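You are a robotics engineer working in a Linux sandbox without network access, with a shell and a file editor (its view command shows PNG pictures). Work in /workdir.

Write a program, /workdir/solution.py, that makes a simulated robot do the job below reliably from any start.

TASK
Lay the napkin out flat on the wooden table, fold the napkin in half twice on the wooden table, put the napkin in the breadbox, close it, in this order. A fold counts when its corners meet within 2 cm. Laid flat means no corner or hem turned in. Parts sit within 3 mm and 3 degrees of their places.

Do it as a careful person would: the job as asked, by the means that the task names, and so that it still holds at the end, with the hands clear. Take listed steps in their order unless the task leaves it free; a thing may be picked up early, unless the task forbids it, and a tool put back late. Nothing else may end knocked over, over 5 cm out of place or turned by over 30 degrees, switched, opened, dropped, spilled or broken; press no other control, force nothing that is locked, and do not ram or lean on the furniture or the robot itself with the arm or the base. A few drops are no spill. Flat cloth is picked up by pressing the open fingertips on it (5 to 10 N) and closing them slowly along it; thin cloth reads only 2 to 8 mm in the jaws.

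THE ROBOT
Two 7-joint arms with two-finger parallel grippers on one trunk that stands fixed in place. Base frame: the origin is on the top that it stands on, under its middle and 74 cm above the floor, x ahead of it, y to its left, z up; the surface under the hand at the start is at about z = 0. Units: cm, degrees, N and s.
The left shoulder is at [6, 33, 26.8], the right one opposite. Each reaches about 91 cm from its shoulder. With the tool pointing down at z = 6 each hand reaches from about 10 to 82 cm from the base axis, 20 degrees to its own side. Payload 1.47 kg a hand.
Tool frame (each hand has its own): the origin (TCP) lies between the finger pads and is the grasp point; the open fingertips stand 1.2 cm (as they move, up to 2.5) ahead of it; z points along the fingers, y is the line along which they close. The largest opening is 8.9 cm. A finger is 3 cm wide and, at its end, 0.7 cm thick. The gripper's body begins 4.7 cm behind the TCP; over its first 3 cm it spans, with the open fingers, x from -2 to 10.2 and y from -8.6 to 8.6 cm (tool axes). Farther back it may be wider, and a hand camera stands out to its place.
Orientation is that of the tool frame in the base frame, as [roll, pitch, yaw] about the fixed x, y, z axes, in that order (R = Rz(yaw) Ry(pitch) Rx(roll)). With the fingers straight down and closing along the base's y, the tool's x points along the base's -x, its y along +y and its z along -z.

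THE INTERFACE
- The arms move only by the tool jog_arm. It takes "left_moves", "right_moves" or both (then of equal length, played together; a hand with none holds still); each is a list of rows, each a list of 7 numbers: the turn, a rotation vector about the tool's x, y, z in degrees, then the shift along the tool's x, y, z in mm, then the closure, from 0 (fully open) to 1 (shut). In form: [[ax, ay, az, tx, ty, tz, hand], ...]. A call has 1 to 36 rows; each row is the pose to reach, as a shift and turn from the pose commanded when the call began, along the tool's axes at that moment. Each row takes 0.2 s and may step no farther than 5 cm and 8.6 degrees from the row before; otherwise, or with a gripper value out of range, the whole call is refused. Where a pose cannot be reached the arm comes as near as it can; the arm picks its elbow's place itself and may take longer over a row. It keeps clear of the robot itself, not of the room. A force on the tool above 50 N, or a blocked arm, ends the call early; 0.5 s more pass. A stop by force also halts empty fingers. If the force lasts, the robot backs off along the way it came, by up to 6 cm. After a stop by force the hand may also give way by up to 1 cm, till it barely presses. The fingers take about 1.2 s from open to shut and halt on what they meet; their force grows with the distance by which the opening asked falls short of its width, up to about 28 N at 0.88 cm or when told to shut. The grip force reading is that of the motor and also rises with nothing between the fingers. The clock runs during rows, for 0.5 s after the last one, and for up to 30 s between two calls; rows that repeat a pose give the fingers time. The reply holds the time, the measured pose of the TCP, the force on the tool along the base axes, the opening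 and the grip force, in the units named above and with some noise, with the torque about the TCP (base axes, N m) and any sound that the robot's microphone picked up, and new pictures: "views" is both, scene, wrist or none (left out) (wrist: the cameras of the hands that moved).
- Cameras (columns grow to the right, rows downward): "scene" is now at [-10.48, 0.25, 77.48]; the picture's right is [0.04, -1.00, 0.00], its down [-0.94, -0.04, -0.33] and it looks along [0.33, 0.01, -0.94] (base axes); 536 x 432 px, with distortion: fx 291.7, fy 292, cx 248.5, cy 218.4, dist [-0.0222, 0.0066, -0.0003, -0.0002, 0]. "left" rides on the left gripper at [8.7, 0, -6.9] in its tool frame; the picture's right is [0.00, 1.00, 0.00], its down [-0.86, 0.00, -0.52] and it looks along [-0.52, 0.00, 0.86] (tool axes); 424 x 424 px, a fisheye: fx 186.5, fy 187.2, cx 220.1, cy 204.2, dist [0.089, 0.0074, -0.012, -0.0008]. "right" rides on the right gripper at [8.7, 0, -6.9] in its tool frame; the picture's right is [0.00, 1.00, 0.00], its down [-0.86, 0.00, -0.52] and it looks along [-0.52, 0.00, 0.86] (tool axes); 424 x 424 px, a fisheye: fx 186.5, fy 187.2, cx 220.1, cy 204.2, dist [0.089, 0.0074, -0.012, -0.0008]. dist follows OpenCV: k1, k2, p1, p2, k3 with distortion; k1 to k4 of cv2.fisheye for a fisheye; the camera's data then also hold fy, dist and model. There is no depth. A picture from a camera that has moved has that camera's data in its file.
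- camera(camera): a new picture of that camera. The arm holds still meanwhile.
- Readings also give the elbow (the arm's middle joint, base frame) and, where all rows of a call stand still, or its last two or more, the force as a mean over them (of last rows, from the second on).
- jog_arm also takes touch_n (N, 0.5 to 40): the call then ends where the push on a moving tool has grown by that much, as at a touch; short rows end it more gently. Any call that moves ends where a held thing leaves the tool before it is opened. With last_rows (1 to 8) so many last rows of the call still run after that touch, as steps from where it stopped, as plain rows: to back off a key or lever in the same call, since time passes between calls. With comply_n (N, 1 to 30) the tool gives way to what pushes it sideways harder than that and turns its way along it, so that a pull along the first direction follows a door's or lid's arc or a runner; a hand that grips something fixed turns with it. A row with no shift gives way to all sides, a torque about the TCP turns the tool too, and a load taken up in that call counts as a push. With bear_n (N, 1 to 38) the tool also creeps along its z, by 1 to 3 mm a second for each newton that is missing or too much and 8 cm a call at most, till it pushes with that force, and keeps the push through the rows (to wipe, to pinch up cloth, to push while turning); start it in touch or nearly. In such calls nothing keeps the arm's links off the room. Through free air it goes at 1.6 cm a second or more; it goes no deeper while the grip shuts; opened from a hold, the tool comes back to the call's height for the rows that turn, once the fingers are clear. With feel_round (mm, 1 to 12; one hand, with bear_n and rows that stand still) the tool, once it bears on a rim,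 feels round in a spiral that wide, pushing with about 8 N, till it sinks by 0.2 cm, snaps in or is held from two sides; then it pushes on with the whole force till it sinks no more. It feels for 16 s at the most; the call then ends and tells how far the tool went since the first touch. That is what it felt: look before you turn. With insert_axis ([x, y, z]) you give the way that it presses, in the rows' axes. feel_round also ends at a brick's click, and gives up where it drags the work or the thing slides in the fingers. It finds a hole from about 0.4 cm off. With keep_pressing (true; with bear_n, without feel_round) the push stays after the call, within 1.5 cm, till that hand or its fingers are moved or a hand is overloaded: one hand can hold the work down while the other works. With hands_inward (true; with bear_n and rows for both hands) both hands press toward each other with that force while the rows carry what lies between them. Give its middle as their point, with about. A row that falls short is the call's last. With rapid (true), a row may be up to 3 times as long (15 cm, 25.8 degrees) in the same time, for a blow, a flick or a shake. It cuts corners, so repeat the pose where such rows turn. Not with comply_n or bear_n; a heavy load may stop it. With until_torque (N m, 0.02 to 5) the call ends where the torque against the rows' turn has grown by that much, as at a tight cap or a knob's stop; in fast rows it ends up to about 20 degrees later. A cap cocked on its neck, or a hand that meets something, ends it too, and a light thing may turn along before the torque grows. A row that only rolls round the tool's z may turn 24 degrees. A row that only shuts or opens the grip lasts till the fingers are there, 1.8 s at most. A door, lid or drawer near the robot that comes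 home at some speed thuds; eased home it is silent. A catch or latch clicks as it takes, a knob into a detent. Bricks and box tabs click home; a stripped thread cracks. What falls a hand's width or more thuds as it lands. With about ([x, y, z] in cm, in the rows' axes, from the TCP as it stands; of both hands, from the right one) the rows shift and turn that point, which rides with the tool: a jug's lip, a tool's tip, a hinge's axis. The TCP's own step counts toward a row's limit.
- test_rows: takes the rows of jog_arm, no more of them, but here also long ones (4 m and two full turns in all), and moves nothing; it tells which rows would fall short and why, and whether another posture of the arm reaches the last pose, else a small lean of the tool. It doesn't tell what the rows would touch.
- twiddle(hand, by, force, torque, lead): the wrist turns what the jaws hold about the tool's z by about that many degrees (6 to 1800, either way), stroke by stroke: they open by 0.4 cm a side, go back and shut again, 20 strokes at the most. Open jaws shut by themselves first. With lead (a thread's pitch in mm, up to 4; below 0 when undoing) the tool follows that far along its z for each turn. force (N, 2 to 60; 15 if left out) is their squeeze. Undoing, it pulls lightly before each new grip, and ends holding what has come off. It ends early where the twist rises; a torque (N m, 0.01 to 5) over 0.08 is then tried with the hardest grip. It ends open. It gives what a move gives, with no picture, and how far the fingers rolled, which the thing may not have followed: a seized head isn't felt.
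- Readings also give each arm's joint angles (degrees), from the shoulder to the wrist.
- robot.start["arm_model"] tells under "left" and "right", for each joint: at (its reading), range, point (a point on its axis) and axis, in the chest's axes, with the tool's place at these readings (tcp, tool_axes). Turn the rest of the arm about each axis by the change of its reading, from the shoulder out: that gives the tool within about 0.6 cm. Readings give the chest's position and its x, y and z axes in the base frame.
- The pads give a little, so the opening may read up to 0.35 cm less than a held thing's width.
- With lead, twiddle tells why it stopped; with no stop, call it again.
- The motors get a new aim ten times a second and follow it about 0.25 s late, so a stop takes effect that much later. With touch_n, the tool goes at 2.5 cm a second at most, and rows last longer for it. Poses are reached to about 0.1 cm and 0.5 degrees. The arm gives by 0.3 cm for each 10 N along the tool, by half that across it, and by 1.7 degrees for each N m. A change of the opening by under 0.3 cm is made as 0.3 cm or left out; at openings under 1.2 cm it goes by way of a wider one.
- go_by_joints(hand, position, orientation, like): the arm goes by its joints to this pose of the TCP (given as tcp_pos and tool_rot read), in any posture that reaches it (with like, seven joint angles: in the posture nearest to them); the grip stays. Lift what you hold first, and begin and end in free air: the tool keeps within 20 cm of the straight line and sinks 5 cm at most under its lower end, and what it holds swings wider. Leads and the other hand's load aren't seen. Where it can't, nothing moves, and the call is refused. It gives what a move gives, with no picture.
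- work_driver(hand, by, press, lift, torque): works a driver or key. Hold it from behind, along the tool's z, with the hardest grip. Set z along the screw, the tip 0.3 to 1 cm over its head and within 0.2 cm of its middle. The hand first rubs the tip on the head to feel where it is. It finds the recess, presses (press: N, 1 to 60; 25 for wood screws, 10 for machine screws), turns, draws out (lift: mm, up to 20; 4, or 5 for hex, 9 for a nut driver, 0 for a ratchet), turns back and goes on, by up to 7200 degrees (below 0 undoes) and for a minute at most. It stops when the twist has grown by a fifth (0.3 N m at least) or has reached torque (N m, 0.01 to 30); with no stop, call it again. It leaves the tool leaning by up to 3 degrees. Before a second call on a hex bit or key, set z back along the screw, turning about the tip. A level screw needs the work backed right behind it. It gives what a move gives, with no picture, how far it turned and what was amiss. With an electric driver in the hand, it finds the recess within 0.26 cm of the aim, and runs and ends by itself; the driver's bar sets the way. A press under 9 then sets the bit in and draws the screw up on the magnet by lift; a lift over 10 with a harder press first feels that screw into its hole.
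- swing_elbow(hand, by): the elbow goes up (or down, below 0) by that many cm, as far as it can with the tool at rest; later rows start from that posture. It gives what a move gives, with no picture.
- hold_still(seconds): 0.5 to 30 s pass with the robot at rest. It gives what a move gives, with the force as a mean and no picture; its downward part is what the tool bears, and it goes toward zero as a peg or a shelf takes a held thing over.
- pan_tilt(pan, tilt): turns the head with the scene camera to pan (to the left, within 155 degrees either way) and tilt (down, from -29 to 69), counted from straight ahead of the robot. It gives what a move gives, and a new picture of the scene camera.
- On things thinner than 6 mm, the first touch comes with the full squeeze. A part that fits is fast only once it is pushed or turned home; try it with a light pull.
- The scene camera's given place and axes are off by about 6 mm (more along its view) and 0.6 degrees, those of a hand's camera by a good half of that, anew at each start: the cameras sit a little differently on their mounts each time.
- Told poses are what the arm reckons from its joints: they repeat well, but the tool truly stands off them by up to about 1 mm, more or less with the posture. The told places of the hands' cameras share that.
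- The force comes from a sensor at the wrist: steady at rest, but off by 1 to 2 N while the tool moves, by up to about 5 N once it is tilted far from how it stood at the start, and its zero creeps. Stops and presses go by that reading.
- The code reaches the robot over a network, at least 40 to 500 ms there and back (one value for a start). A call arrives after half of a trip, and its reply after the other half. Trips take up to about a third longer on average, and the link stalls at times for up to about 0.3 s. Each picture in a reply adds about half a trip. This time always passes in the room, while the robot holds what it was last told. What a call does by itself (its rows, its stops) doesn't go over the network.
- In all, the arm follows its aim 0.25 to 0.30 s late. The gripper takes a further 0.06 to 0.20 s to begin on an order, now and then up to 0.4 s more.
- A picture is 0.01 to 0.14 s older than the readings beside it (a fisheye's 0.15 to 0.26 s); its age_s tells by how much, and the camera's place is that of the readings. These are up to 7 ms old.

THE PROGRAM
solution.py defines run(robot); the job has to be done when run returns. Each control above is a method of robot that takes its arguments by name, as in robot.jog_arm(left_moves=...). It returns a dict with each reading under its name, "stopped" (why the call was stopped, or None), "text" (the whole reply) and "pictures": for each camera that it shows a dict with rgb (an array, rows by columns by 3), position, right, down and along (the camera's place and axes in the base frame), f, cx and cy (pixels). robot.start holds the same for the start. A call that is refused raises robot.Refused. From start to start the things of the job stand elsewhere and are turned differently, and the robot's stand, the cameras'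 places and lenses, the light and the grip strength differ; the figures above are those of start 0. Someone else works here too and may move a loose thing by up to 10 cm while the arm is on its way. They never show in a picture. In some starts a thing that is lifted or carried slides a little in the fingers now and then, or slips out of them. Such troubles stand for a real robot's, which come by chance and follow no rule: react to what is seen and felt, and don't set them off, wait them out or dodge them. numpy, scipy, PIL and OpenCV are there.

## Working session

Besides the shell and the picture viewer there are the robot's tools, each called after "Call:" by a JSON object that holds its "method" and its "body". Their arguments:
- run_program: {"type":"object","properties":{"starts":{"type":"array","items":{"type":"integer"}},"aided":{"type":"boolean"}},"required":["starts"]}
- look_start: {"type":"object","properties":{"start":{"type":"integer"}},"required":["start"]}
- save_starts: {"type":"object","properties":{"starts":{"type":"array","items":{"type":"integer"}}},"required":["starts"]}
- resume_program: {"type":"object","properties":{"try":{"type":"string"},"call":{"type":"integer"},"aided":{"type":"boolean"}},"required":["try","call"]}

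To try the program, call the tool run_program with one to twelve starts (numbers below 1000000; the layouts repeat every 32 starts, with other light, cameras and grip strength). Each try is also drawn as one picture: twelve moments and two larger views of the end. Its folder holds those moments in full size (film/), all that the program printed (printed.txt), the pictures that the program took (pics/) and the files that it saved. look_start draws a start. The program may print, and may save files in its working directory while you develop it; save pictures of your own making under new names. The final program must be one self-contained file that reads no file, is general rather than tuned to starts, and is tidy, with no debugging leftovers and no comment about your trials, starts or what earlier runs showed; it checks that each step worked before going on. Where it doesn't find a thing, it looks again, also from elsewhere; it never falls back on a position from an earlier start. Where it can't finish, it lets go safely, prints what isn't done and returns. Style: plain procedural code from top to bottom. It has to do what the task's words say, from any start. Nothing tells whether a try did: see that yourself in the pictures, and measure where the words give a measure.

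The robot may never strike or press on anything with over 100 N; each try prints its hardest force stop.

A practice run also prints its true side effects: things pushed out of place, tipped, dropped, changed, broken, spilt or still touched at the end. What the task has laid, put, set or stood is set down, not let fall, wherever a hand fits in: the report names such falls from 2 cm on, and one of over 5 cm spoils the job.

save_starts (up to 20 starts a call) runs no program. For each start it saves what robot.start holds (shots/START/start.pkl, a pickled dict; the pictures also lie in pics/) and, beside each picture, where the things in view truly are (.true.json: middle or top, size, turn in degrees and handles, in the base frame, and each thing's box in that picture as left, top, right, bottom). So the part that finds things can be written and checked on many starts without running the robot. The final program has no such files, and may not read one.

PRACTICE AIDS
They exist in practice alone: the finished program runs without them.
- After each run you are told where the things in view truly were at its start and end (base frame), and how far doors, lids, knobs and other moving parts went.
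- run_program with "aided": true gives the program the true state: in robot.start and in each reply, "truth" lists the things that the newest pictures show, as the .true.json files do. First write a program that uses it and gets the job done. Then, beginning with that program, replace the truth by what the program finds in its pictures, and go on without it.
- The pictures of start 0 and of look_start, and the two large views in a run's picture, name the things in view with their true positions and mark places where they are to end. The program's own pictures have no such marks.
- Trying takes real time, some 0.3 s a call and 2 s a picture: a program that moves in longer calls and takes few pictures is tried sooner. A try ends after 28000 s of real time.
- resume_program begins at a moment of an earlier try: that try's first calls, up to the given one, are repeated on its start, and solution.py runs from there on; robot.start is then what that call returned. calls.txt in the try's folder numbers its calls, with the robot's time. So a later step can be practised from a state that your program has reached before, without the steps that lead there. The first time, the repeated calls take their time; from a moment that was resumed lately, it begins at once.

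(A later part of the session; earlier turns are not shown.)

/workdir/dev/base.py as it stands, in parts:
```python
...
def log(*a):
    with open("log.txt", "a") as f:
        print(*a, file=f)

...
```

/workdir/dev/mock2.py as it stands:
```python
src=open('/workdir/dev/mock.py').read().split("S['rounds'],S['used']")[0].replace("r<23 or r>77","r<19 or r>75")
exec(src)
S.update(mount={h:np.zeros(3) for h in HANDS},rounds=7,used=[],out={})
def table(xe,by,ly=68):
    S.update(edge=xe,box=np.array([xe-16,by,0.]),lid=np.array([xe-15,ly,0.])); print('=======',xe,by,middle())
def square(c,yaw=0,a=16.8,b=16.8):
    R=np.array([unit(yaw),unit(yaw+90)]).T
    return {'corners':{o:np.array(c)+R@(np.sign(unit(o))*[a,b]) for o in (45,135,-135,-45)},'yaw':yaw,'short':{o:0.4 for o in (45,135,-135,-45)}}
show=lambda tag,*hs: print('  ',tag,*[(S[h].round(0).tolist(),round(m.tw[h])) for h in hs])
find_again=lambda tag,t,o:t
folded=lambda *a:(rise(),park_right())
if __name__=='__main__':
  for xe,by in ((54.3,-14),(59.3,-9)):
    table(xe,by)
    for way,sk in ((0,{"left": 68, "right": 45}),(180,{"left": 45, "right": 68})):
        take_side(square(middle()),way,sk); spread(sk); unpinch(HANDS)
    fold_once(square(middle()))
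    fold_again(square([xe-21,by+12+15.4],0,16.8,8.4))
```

View /tmp/a.png

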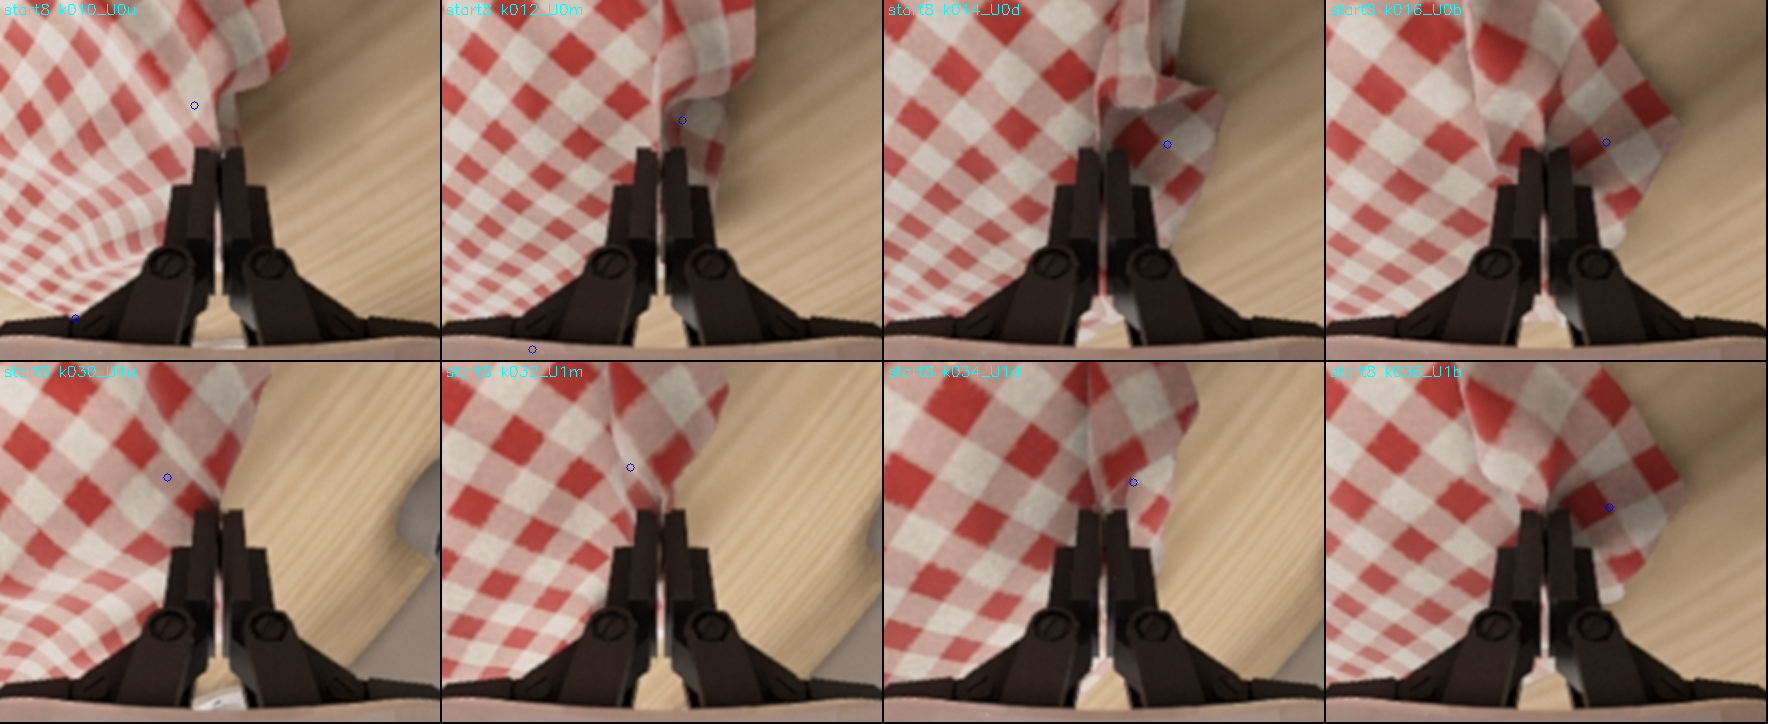

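View /tmp/b.png

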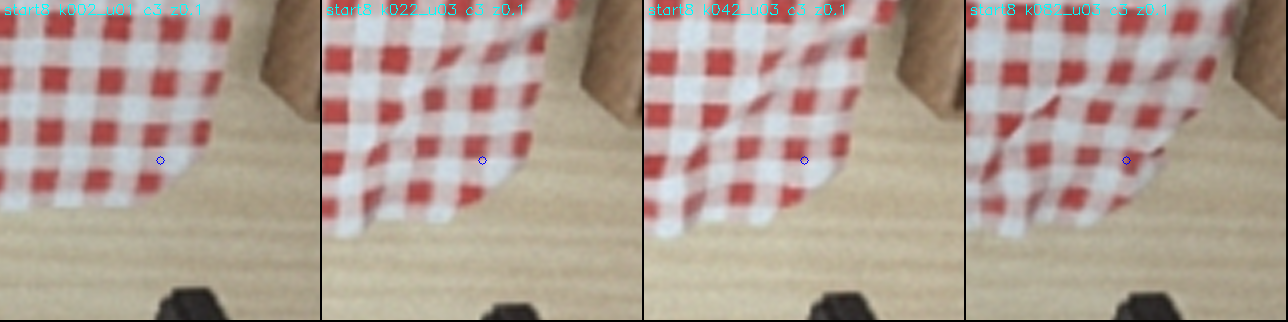

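```bash
cd /workdir/runs; cat > /tmp/tk.py <<'EOF'
import sys,re,ast,numpy as np
for d in sys.argv[1:]:
    print('==',d)
    L=open(d+'/log.txt').read().split('\n')
    k=None
    for i,l in enumerate(L):
        if l.startswith('[u') and 'napkin' in L[i+1]:
            k=np.array(ast.literal_eval(L[i+1].split('napkin ')[1].split(']]')[0]+']]')); op=L[i+1].split(']]')[1].split()[0]; tag=l.split(']')[0]
        if 'rect' in l and k is not None:
            sh=l.split('short')[1].split('area')[0]; ar=l.split('area')[1].split()[0]
            s=np.linalg.norm(k-np.roll(k,-1,0),axis=1)
            c=k[:,:2].mean(0)
            pos=[('F' if p[0]>c[0] else 'N')+('L' if p[1]>c[1] else 'R') for p in k]
            print(tag,op,ar,' '.join(f"{j}{pos[j]}" for j in range(4)),'s',s.round(1),'z',k[:,2],'sh',sh)
            k=None
        if l.startswith('->') or 'TROUBLE' in l: print('      ',l[:28])
EOF
python /tmp/tk.py 035_start*
```

```text
== 035_start0
[u01 0.27 328 0NL 1FL 2FR 3NR s [ 8.9 11.1 16.8 13.5] z [0.1 1.2 0.4 0.1] sh  [2.3 6.9 1.6 1.7] 
       -> drape [19.9 56.8] 18
[u02 0.29 346 0FL 1NR 2NR 3FR s [13.4 16.1 23.3 14. ] z [0.3 0.1 2.2 0.4] sh  [-1.1  4.4  5.2  4.9] 
       -> long way {'right': (array
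          TROUBLE: the napkin was l
[u03 0.32 368 0FL 1NR 2NL 3FR s [17.3 18.6 23.9 16.3] z [-0.5  0.1  2.6  0.8] sh  [-0.8  5.1  1.9  6.5] 
       -> spread 0.72 1 {'right': (
[u04 0.59 702 0NL 1NR 2FR 3FL s [24.4  9.6 26.3 27.7] z [0.1 0.1 1.  0.1] sh  [0.  0.7 7.3 1.4] 
       -> spread 0.63 -1 {'right': 
[u05 0.71 834 0NL 1NR 2FR 3FL s [25.6 13.9 27.6 33.3] z [0.1 0.1 0.1 0.1] sh  [0.4 1.  2.5 2.7] 
       -> spread 0.66 1 {'right': (
[u06 0.59 662 0NL 1NR 2FR 3FL s [23.8 18.4 22.6 30. ] z [0.1 0.1 0.2 0.2] sh  [-0.6  0.2  0.6  6.3] 
       -> drape [53.6 48.8] 49
[u07 0.49 592 0NL 1FL 2FR 3NR s [30.3 12.1 26.7 18.6] z [0.1 0.1 0.2 1.5] sh  [ 9.3 11.5  1.2  3. ] 
       -> long way {'right': (array
[u08 0.68 824 0NL 1NL 2FR 3NR s [15.2 26.5 29.8 21.7] z [0.1 0.1 0.1 2.4] sh  [ 1.4 12.9  2.   0.5] 
       -> spread 0.7 1 {'right': (a
[u09 0.8 920 0NR 1NL 2FL 3FR s [32.7 31.2 27.9 23.8] z [0.1 0.1 0.1 0.1] sh  [0.6 0.4 0.2 3.9] 
       -> spread 1.02 -1 {'right': 
[u10 1.0 1154 0NR 1NL 2FL 3FR s [34.1 34.3 33.7 33.9] z [0.1 0.1 0.1 0.3] sh  [ 0.6  0.6 -0.1  0.7] 
          TROUBLE: the napkin was l
== 035_start1
[u01 0.25 303 0NL 1FL 2FR 3NR s [ 9.8 12.4 19.5 12.1] z [0.1 1.  0.1 0.1] sh  [2.1 1.6 2.7 1. ] 
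       -> drape [27.5 52. ] 12
[u02 0.36 402 0FL 1FL 2NR 3NR s [11.3 27.1 21.1 17.1] z [0.1 0.2 0.1 0.8] sh  [-1.2  1.4  6.2  9.2] 
       -> long way {'right': (array
[u03 0.46 524 0NL 1NL 2NR 3FR s [ 8.  28.6 29.9 28.6] z [0.7 1.3 0.2 0.1] sh  [12.5 -3.  -0.3 11.5] 
       -> spread 0.86 1 {'right': (
[u04 0.91 1055 0NL 1NR 2FR 3FL s [33.5 25.8 31.8 33.8] z [0.3 0.1 1.6 0.1] sh  [-0.2 -0.1  0.4  1.1] 
       -> spread 1.26 -1 {'right': 
[u05 0.96 1130 0NL 1NR 2FR 3FL s [31.5 33.  34.4 33.7] z [0.1 0.1 0.3 0.1] sh  [0.2 1.1 1.3 0.4] 
       -> press [-135]
[u06 0.97 1135 0NL 1NR 2FR 3FL s [32.1 33.3 34.2 33.9] z [0.1 0.1 0.3 0.1] sh  [0.1 1.3 0.6 0.5] 
       -> spread 1.25 1 {'right': (
[u07 0.97 1122 0NL 1NR 2FR 3FL s [31.5 33.1 34.2 34. ] z [0.2 0.1 0.5 0.1] sh  [ 0.2  1.2  1.1 -0.2] 
       -> press [135]
[u08 0.95 1129 0NL 1NR 2FR 3FL s [32.5 33.  33.4 34.3] z [0.3 0.1 0.5 0.1] sh  [0.1 1.  1.  0.2] 
== 035_start28
[u01 0.2 254 0NL 1FL 2FR 3NR s [ 9.1 12.3 15.5 13. ] z [0.1 0.6 0.1 0.1] sh  [1.8 1.5 0.8 1.8] 
       -> drape [25.7 50.4] -53
[u02 0.29 343 0FL 1FL 2NR 3NL s [10.9 19.7 12.4 26.5] z [0.1 0.1 0.1 0.1] sh  [ 8.4  0.8  2.9 -0.3] 
       -> long way {'right': (array
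[u03 0.4 475 0NL 1FL 2NR 3FR s [29.1 21.8 14.6 33.2] z [0.2 0.1 0.1 0.5] sh  [13.4 -0.3 -0.2  8.6] 
       -> spread 0.81 1 {'right': (
[u04 0.79 929 0FL 1FR 2NR 3NL s [25.8 34.4 27.9 28.9] z [0.7 0.2 0.1 0.1] sh  [-1.6  1.5  0.3  0.1] 
       -> spread 1.08 1 {'right': (
          TROUBLE: a pinch came up 
[u05 0.79 933 0FL 1FR 2NR 3NL s [26.3 33.7 27.2 29.3] z [0.4 0.1 0.1 0.1] sh  [-1.   1.4  0.7  0.2] 
       -> spread 1.1 1 {'right': (a
[u06 0.94 1117 0NL 1FL 2FR 3NR s [33.6 34.2 34.  33.3] z [0.1 0.1 0.1 0.1] sh  [ 0.3  0.1  0.8 -0.2] 
          TROUBLE: the napkin was l
[u07 0.41 475 0NL 1NR 2FR 3FL s [25.5 28.7 16.4 14.4] z [0.1 1.  0.2 1. ] sh  [ 0.3  0.1  8.8 10.1] 
       -> spread 0.53 1 {'right': (
[u08 0.81 962 0NR 1FR 2FL 3NL s [27.9 29.5 23.5 33.5] z [1.2 1.5 0.3 0.9] sh  [-0.1 -0.2 -0.3  2.2] 
       -> spread 1.24 -1 {'right': 
[u09 0.94 1093 0NR 1FR 2FL 3NL s [32.9 33.7 34.6 27.7] z [0.1 2.  0.4 0.4] sh  [ 0.3 -0.   0.1  0.5] 
       -> spread 1.14 1 {'right': (
[u10 0.92 1066 0FR 1FL 2NL 3NR s [32.4 32.9 33.6 28.3] z [0.1 0.1 0.4 0.3] sh  [0.5 0.4 0.4 0.4] 
       -> spread 1.26 -1 {'right': 
[u11 0.98 1156 0FR 1FL 2NL 3NR s [33.9 32.8 33.7 34.4] z [0.1 0.1 0.1 0.2] sh  [0.5 1.3 0.3 0.3] 
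       -> press [135]
          TROUBLE: the napkin would
== 035_start5
[u01 0.29 344 0NL 1FL 2FR 3NR s [ 8.  16.6 21.5 13. ] z [0.1 0.5 0.1 0.1] sh  [7.2 1.7 1.3 3.1] 
       -> drape [23.4 49.4] 15
[u02 0.39 467 0FR 1NL 2NR 3FL s [19.4 20.6 21.7 12.7] z [0.2 0.1 1.5 0.3] sh  [11.   9.9  0.7 -1.8] 
       -> spread 0.72 -1 {'right': 
[u03 0.79 940 0FL 1NL 2NR 3FR s [21.2 22.3 25.1 34.2] z [0.1 0.1 0.4 0.1] sh  [0.3 1.3 3.3 0.5] 
       -> spread 1.24 1 {'right': (
[u04 0.96 1104 0FL 1NL 2NR 3FR s [31.9 32.  33.1 33.1] z [0.1 0.1 0.1 0.1] sh  [0.9 1.  0.3 0.4] 
       -> spread 1.21 -1 {'right': 
[u05 0.96 1115 0FL 1NL 2NR 3FR s [31.9 30.5 33.6 33.7] z [0.1 0.1 0.1 0.1] sh  [0.8 2.4 0.4 0.3] 
       -> press [135]
[u06 0.98 1137 0FL 1NL 2NR 3FR s [32.8 31.8 33.2 33.8] z [0.1 0.1 0.1 0.1] sh  [0.8 1.8 0.4 0.3] 
       -> spread 1.25 1 {'right': (
[u07 0.98 1150 0FL 1NL 2NR 3FR s [32.7 32.4 33.7 34.4] z [0.1 0.1 0.4 0.1] sh  [0.2 1.9 0.5 0.4] 
       -> press [135]
[u08 0.99 1158 0FL 1NL 2NR 3FR s [33.1 32.5 34.  34.2] z [0.1 0.1 0.6 0.1] sh  [0.5 2.  0.5 0.3] 
       -> spread 1.09 1 {'right': (
[u09 0.95 1118 0NL 1NR 2FR 3FL s [33.  27.4 32.4 34.4] z [0.1 0.1 0.1 0.1] sh  [0.2 1.5 1.2 2.5] 
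       -> spread 1.07 -1 {'right': 
[u10 0.97 1131 0NL 1NR 2FR 3FL s [31.8 32.9 34.1 32.8] z [0.2 0.1 0.7 0.2] sh  [0.4 1.  0.5 0.4] 
       -> spread 1.24 1 {'right': (
[u11 0.94 1093 0NL 1NR 2FR 3FL s [32.3 30.7 34.3 33.1] z [0.6 0.1 0.4 0.4] sh  [0.8 0.3 0.8 0.2] 
       -> spread 1.11 -1 {'right': 
[u12 1.0 1147 0NL 1NR 2FR 3FL s [32.7 32.9 34.2 33.7] z [0.1 0.1 0.5 0.4] sh  [0.6 0.9 0.8 0.5] 
          TROUBLE: a pinch came up 
== 035_start8
[u01 0.29 339 0NL 1FL 2FR 3NR s [ 9.2 14.6 19.3 13.1] z [0.1 0.8 0.1 0.1] sh  [2.3 6.4 2.9 0.8] 
       -> drape [28.6 55.8] -26
[u02 0.34 385 0FL 1FL 2NR 3NR s [10.2 28.8 15.6 23.9] z [0.1 1.3 0.1 0.1] sh  [ 1.4  5.9 -0.5  6. ] 
       -> spread 0.67 1 {'right': (
[u03 0.81 960 0NL 1FL 2FR 3NR s [24.9 27.3 22.7 31.1] z [0.1 2.1 0.1 0.1] sh  [0.4 0.3 2.2 1.7] 
       -> spread 0.97 -1 {'right': 
[u04 0.96 1121 0NL 1FL 2FR 3NR s [33.2 33.9 30.5 26.1] z [0.1 0.1 0.3 0.1] sh  [0.1 1.2 2.1 0.8] 
       -> spread 0.8 -1 {'right': (
[u05 0.96 1120 0NL 1FL 2FR 3NR s [32.5 34.3 30.9 26.5] z [0.1 0.1 0.4 0.1] sh  [0.5 2.7 1.9 0.7] 
       -> spread 1.25 1 {'right': (
[u06 0.98 1136 0NL 1FL 2FR 3NR s [33.2 34.  31.3 30.4] z [0.1 0.1 0.5 0.1] sh  [0.1 0.8 2.  0.4] 
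       -> press [-135]
[u07 0.99 1147 0NL 1FL 2FR 3NR s [34.  33.6 31.6 31.2] z [0.5 0.1 0.5 0.1] sh  [0.1 0.5 2.  0.4] 
       -> spread 1.15 1 {'right': (
          TROUBLE: a pinch came up 
[u08 0.94 1107 0NL 1FL 2FR 3NR s [34.2 32.3 29.8 30.9] z [0.5 0.1 0.4 0.1] sh  [0.1 0.4 2.  1.2] 
       -> spread 1.11 1 {'right': (
[u09 0.95 1122 0NL 1FL 2FR 3NR s [33.2 33.4 31.4 30.8] z [0.6 0.1 0.3 0.1] sh  [0.6 0.4 2.2 0.1] 
       -> press [-135]
[u10 0.98 1144 0NL 1FL 2FR 3NR s [33.9 33.7 31.8 31.2] z [0.6 0.1 0.3 0.1] sh  [0.2 0.4 2.  0.2] 
       -> spread 1.16 1 {'right': (
[u11 0.97 1143 0NL 1FL 2FR 3NR s [34.4 33.1 30.8 31.1] z [0.7 0.1 0.1 0.1] sh  [-0.   0.4  2.1  1. ] 
       -> press [-135]
[u12 0.98 1149 0NL 1FL 2FR 3NR s [34.3 33.5 31.4 31.3] z [0.6 0.1 0.1 0.1] sh  [-0.   0.5  2.1  0.6] 
       -> spread 1.16 1 {'right': (
          TROUBLE: the napkin would
== 035_start9
[u01 0.3 348 0NL 1FL 2FR 3NR s [ 9.6 14.8 20.8 13.6] z [0.1 0.9 0.1 0.1] sh  [0.8 2.6 5.8 2.2] 
       -> drape [28.6 53.3] 4
[u02 0.38 439 0FL 1FR 2NR 3NL s [16.4 26.8 19.9 21.1] z [0.1 0.1 1.1 0.1] sh  [ 3.1 -1.5  8.1  1.9] 
       -> long way {'right': (array
[u03 0.37 420 0FL 1FL 2NR 3NR s [15.1 29.  19.5 20.2] z [0.5 0.1 0.6 0.1] sh  [ 1.1  1.5 -3.4  9.6] 
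       -> drape [21.4 43.2] 148
[u04 0.31 361 0NR 1NL 2FL 3FL s [18.1 18.9  7.4 20.5] z [0.1 0.2 0.3 1.6] sh  [8.  2.5 2.  0. ] 
       -> drape [49.7 15.7] 35
[u05 0.38 428 0FL 1NL 2NR 3FR s [21.1 24.6 25.6 13.1] z [0.3 0.1 1.8 0.1] sh  [ 4.1  6.4  0.6 -1.5] 
       -> spread 0.8 -1 {'right': (
[u06 0.55 638 0FL 1FR 2NR 3NL s [30.8 15.1 25.  11.3] z [0.1 0.3 0.9 0.1] sh  [1.4 3.1 0.5 8.1] 
       -> drape [40.8 16. ] -65
[u07 0.24 296 0FL 1NR 2NR 3FR s [17.7  7.8 14.9 12.3] z [0.1 0.8 2.5 0.1] sh  [-0.9  1.   3.2  1.4] 
       -> drape [41.4  5.4] -22
[u08 0.55 640 0FL 1FL 2FR 3NR s [18.2 30.7 21.4 20.4] z [0.3 0.4 0.1 0.2] sh  [ 9.7  6.3  1.3 10. ] 
       -> spread 0.91 1 {'right': (
[u09 0.81 952 0NL 1FL 2FR 3NR s [33.9 30.6 24.6 30.4] z [0.1 0.1 0.9 0.5] sh  [ 0.3  0.2  1.5 -0.3] 
       -> spread 0.82 1 {'right': (
[u10 0.89 1046 0NL 1FL 2FR 3NR s [34.1 32.6 28.2 32.2] z [0.1 0.1 0.9 0.4] sh  [0.1 0.2 2.2 0.6] 
       -> spread 0.9 -1 {'right': (
          TROUBLE: a pinch came up 
          TROUBLE: the napkin would
```

```bash
cd /workdir/dev; cat vbox.py; cat r10.py | sed -n 1,60p; cat mock4.py; cat edit.py
```

```text
SIDE, RIM, PLATE, KNOB = 24.0, 5.0, 1.2, 3.0


def brown_mask(view):
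    cloth = cv2.dilate(cloth_mask(view), disc(0.4)) > 0
    brown = view["ok"] & ~cloth & (view["red"] > 0.035) & (view["red"] - 0.2 * view["light"] > 0.13) & (view["light"] < -0.1)
    return brown.astype(np.float32), view["ok"] & ~cloth


def find_square(view, top, near):
    """Best place of a brown square block of this height, as (score, [x, y, yaw]); the view is one of the table's plane."""
    tone = 4 * np.clip(view["red"], 0, 0.3) - 0.5 * np.clip(view["light"], -1.6, 0.3)
    tone[view["yellow"] + view["red"] < -0.2] = 0
    tone[~brown_mask(view)[1]] = np.nan
    eye = view["eye"]
    along = np.linspace(-11, 11, 12)

    def score(centres, yaw):
        total = 0
        for k in range(4):
            n, t = unit(yaw + 90 * k), unit(yaw + 90 * k + 90)
            p = centres[:, None] + n * SIDE / 2 + along[:, None] * t
            z = np.where((eye[:2] - centres) @ n > SIDE / 2, 0, top)[:, None, None]
            p = eye[:2] + (p - eye[:2]) * eye[2] / (eye[2] - z)
            total = total + np.nan_to_num(np.clip(sample(tone, p - 0.7 * n) - sample(tone, p + 0.7 * n), -0.3, 0.6), nan=0.1).mean(1) / 4
        return total

    best = (0.0, np.r_[near[:2], 0.0])
    for reach, step, turns in ((12, 1.0, np.arange(-45, 45, 5.0)), (1, 0.2, np.arange(-4, 4.1, 1))):
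        grid = best[1][:2] + np.stack(np.meshgrid(*[np.arange(-reach, reach + 0.01, step)] * 2), -1).reshape(-1, 2)
        for yaw in best[1][2] + turns:
            s = score(grid, yaw)
            if s.max() > best[0]:
                best = (float(s.max()), np.r_[grid[s.argmax()], wrap(yaw, 90)])
    return best


def find_knob(view, near=None, reach=14):
    """The grey spot with brown wood all round it, as (score, place)."""
    def ring(img, inner, outer):
        kernel = disc(outer).astype(np.float32)
        if inner:
            m = int(round((outer - inner) / RES))
            kernel[m:-m, m:-m] -= disc(inner)
        return cv2.filter2D(img.astype(np.float32), -1, kernel / kernel.sum())
    brown, seen = brown_mask(view)
    grey = np.where(view["ok"], np.clip(-(view["red"] + 0.5 * view["yellow"]) * 5 + 0.2, 0, 1), 0)
    around = ring(brown, 2.6, 6.0) / (ring(view["ok"], 2.6, 6.0) + 0.05)
    score = ring(grey, 0, 1.6) * np.clip((around - 0.45) / 0.3, 0, 1)
    if near is not None:
        score = score * (np.hypot(GX - near[0], GY - near[1]) < reach)
    i = np.unravel_index(score.argmax(), score.shape)
    w = grey * (np.hypot(GX - GX[i], GY - GY[i]) < 2.4) + 1e-12
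    return float(score[i]), np.array([(GX * w).sum(), (GY * w).sum()]) / w.sum()


def far_edge(view, y0, y1):
    """Where the table ends between these two y, or None."""
    cols = (GY[0] > y0) & (GY[0] < y1)
    bare = view["ok"] & (cloth_mask(view) == 0)
    step = 0
    for level in (view["light"], 2 * view["yellow"]):
        level = np.where(bare, level, np.nan)[:, cols]
        step = step + np.nan_to_num(np.minimum(np.abs(np.roll(level, -4, 0) - np.roll(level, 4, 0)), 0.6)).mean(1) * (GX[:, 0] > 40)
    w = np.maximum(step - 0.6 * step.max(), 0) * (np.abs(GX[:, 0] - GX[step.argmax(), 0]) < 2)
    return float(w @ GX[:, 0] / w.sum()) if step.max() > 0.15 else None


def fit_square(pic, centre, yaw, z):
    """Fits a square's top to its edges in the picture: x, y, yaw, height and the slopes along x and y, or None."""
    logs = np.log(cv2.GaussianBlur(pic["rgb"].astype(np.float32), (0, 0), 0.7) + 2)
    tone = 3 * (logs[..., 0] - logs[..., 1]) - logs[..., 1]
    tone[cv2.dilate(own_hand(pic), np.ones((3, 3), np.uint8)) > 0] = np.nan
    eye = np.array(pic["position"])
    fit = np.array([*centre, yaw, z, 0.0, 0.0])
    for reach in (2.4, 1.2, 0.8, 0.8):
        d = np.linspace(-reach, reach, 49)
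        rows, gaps, sides = [], [], []
        for k in range(4):
            n, t = unit(fit[2] + 90 * k), unit(fit[2] + 90 * k + 90)
            for s in np.linspace(-10.5, 10.5, 22):
                p = n * (SIDE / 2 + d[:, None, None]) + t * (s + np.linspace(-0.4, 0.4, 5)[:, None])
                u, v, ok = project(pic, np.dstack([p + fit[:2], fit[3] + p @ np.radians(fit[4:])]))
                line = np.where(ok, cv2.remap(tone, u.astype(np.float32), v.astype(np.float32), cv2.INTER_LINEAR), np.nan).mean(1)
                lo, hi = np.flatnonzero(np.r_[True, np.isnan(line[:24])])[-1], 24 + np.flatnonzero(np.r_[np.isnan(line[24:]), True])[0]
                if lo > 19 or hi < 30:
                    continue
                rise = line[lo:hi] - line[hi - 3:hi].mean()
                inside = np.flatnonzero(rise > 0.45)
                if len(inside) < 3 or inside[-1] > len(rise) - 5:
                    continue
                j = inside[-1] + np.argmax(rise[inside[-1]:] < 0.3)
                edge = np.interp(0.3, rise[[j, j - 1]], d[lo:hi][[j, j - 1]])
                p = n * SIDE / 2 + t * s
                lever = n @ (p + fit[:2] - eye[:2]) / (eye[2] - fit[3])
                weight = 1 / (1 + max(lever, 0.5) ** 2)
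                rows.append(weight * np.array([*n, -np.radians(s), lever, *(lever * np.radians(p))]))
                gaps.append(weight * edge)
                sides.append(k)
        if np.sum(np.bincount(sides, minlength=4) >= 5) < 3:
            return None
        rows, gaps, w = np.array(rows), np.array(gaps), np.ones(len(gaps))
        prior = np.diag([0, 0, 0, 0.05, 0.015, 0.015]) * (reach / 0.8) ** 2
        for _ in range(6):
            step = np.linalg.lstsq(np.vstack([rows * w[:, None], prior]), np.r_[gaps * w, prior @ (np.r_[fit[:3], z, 0, 0] - fit)], rcond=None)[0]
            miss = np.abs(gaps - rows @ step)
            w = 1 / np.sqrt(1 + (miss / (2 * np.median(miss) + 0.005)) ** 2)
        fit = fit + step
    return fit if np.median(miss) < 0.05 else None


def mount_error(pic):
    """How far a hand camera truly sits from its told place (right, down, along), from the outlines of its own open fingertips."""
    edges = [((x, 4.44, 1.2), (0, -0.7, 0.7)) for x in np.linspace(-1.1, 1.0, 8)]
    edges += [((1.5, y, 1.2), (0.7, 0, 0.7)) for y in np.linspace(4.65, 4.95, 8)]
    edges += [((1.5, 5.14, z), (0.4, 0.9, 0)) for z in np.linspace(0.2, 0.9, 8)]
    at, out = (np.vstack([a, a * [1, -1, 1]]) for a in np.array(edges).transpose(1, 0, 2))
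    tool = np.array([[0, 1, 0], [-0.856, 0, -0.517], [-0.517, 0, 0.856]])
    lens = {**pic, "position": np.zeros(3), "right": np.eye(3)[0], "down": np.eye(3)[1], "along": np.eye(3)[2]}
    grey = np.minimum(pic["rgb"].max(2), np.percentile(pic["rgb"].max(2)[230:270, 180:260], 30)).astype(np.float32)
    best = np.zeros(3)
    for reach, gap, blur in ((1.4, 0.2, 1.5), (0.3, 0.1, 1.0), (0.08, 0.1, 1.0)):
        img = cv2.GaussianBlur(grey, (0, 0), blur)
        grid = best + np.stack(np.meshgrid(*[np.linspace(-reach, reach, 15)] * 3), -1).reshape(-1, 3)
        score = 0
        for side in (1, -1):
            u, v, _ = project(lens, (at + side * gap * out - [8.7, 0, -6.9]) @ tool.T - grid[:, None])
            score = score + side * cv2.remap(img, u.astype(np.float32), v.astype(np.float32), cv2.INTER_LINEAR).mean(1)
        best = grid[score.argmax()]
    return best - MOUNT_BIAS, score.max() / grey.max()


MOUNT_BIAS = np.array([0.02, -0.19, 0.42])


def corrected(pic, error):
    return {**pic, "position": np.array(pic["position"]) + error @ np.array([pic["right"], pic["down"], pic["along"]])}


def state(tag, h="left"):
    picture(h, tag)
    k = np.array(S["truth"]["napkin"]["own_corners"])
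    log("  ==", tag, "call", S["n"], "gap %.2f" % span()[2], "w", width("left"), width("right"), "k0", k[0], "rel0", (k[1:] - k[0]).round(1).tolist(), "d12", (k[2] - k[1]).round(1), "top", S["truth"]["napkin"]["top_z"], "max", pairs()[5].round(1))


def gather(a, b, rows=7):
    widths = list(np.linspace(a, b, rows)[1:]) + [b]
    play({h: [S[h]] * len(widths) for h in HANDS}, grips={h: [closure(w) for w in widths] for h in HANDS}, bear_n=8)


def run(robot):
    restore(robot)
    S["peek"] = False
    try:
        x, y = S["edge"] - 18, zone()[0] + 8
        r = folded("Aend", [x - 2, y + 8], 24)
        over_middle(r, {"left": 0, "right": 180}, {"left": 1.7, "right": 1.7}, 8.6)
        gather(8.6, 6.2, 5)
        state("Bg")
        move({h: shifted(h, dz=0.8) for h in HANDS})
        let_go(HANDS, 8.6)
        state("Bg1")
        press(HANDS, 8, 4.6)
        gather(8.6, 4)
        state("Bg2")
        gather(4, 1.6, 5)
        state("Bg3")
        gather(1.6, 0, 5)
        state("Bp"); picture("right", "BpR")
        (mid, line, _), stage = span(), held_line(0.3)
        x, y = S["edge"], zone()[0] + 14
        carry(together(stage(mid, 15.5, line), stage([x + 3, y], 16.5, 90), stage([x + 3, y], 16.5, 90)), 2.5)
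        state("Bh")
        carry(together(*[stage([x + s, y], z, 90) for s, z in ((3, 7), (-1, 5), (-6, 4), (-15, 3.3))]), 2)
        state("Bd")
        let_go(HANDS, 1.8)
        move({h: [off(S[h], [-3, 0], 0.6), off(S[h], [-7, 0], 1.6), off(S[h], [-8, 0], 7)] for h in HANDS}, 1.5)
        state("Br")
        folded("Bend", [x - 16, y], 18)
    except Trouble as e:
        log("   TROUBLE:", e)
exec(open('/workdir/dev/mock2.py').read().split("if __name__")[0])
log=lambda *a: None if 'press' in a[0] or 'hem?' in a[0] or a[0].startswith('  ') else print(*a)
S.update(skew=62,out={})
for xe,by in ((54.3,-14),(59.3,-9),(59.3,-19),(54.3,-9)):
    table(xe,by); rise(); park_right()
    fold_once(square(middle())); fold_again(square([xe-18,by+12+11.4],0,16.8,8.4)); stow(square([xe-14,by+12+14],0,8.4,8.4))
import re
class Src:
    def __init__(s,f): s.f=f; s.t=open(f).read()
    def put(s,name,new):
        m=re.search(r'^def %s\(.*?(?=^def |^[A-Z]+[A-Z, ]* = |\Z)'%name,s.t,re.S|re.M); assert m,name
        s.t=s.t[:m.start()]+new.strip('\n')+('\n\n\n' if new.strip() else '')+s.t[m.end():]
    def sub(s,a,b):
        assert a in s.t,a
        s.t=s.t.replace(a,b)
    def save(s): open(s.f,'w').write(s.t.rstrip('\n')+'\n')
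```

```bash
cd /workdir/runs; ls -d 01[5-9]* | tr '\n' ' '; for d in 017_*; do echo "== $d"; grep -A1 -E "^\[(knob|touch|wiggled)|seat|TROUBLE|STOPPED" $d/log.txt | grep -E "left|seat|TROUBLE|STOPPED|true" | cut -c1-150 | tail -8; done | head -120; cat ../dev/mock2.py | head -70
```

```text
015_start0 016_start0 017_start0 018_start0 019_start0 == 017_start0
     left [39.2 58.   4.1  0.  -0.4  0. ] force=[-1.3, 0.1, 0.9] grip_width=3.16 joint angles=[3.7, 13.1, -39.3, 140.0, 16.9, 30.5, -49.5]
     left [ 38.3 -14.2   8.5  -0.    0.1  -0. ] force=[-0.2, 0.0, -2.5] grip_width=3.16 joint angles=[55.6, 28.7, 0.0, 102.5, 0.1, 48.8, 55.6]
     left [ 38.2 -14.2   8.5  -0.    0.1  -0.2] force=[-1.4, 0.5, -0.8] grip_width=3.16 joint angles=[55.7, 28.9, 0.1, 102.2, -0.1, 49.2, 55.9]
   seat [-0.1  -0.11  0.04  0.66 -0.04 -0.71]
src=open('/workdir/dev/mock.py').read().split("S['rounds'],S['used']")[0].replace("r<23 or r>77","r<19 or r>75")
exec(src)
S.update(mount={h:np.zeros(3) for h in HANDS},rounds=7,used=[],out={})
def table(xe,by,ly=68):
    S.update(edge=xe,box=np.array([xe-16,by,0.]),lid=np.array([xe-15,ly,0.])); print('=======',xe,by,middle())
def square(c,yaw=0,a=16.8,b=16.8):
    R=np.array([unit(yaw),unit(yaw+90)]).T
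    return {'corners':{o:np.array(c)+R@(np.sign(unit(o))*[a,b]) for o in (45,135,-135,-45)},'yaw':yaw,'short':{o:0.4 for o in (45,135,-135,-45)}}
show=lambda tag,*hs: print('  ',tag,*[(S[h].round(0).tolist(),round(m.tw[h])) for h in hs])
find_again=lambda tag,t,o:t
folded=lambda *a:(rise(),park_right())
if __name__=='__main__':
  for xe,by in ((54.3,-14),(59.3,-9)):
    table(xe,by)
    for way,sk in ((0,{"left": 68, "right": 45}),(180,{"left": 45, "right": 68})):
        take_side(square(middle()),way,sk); spread(sk); unpinch(HANDS)
    fold_once(square(middle()))
    fold_again(square([xe-21,by+12+15.4],0,16.8,8.4))
```

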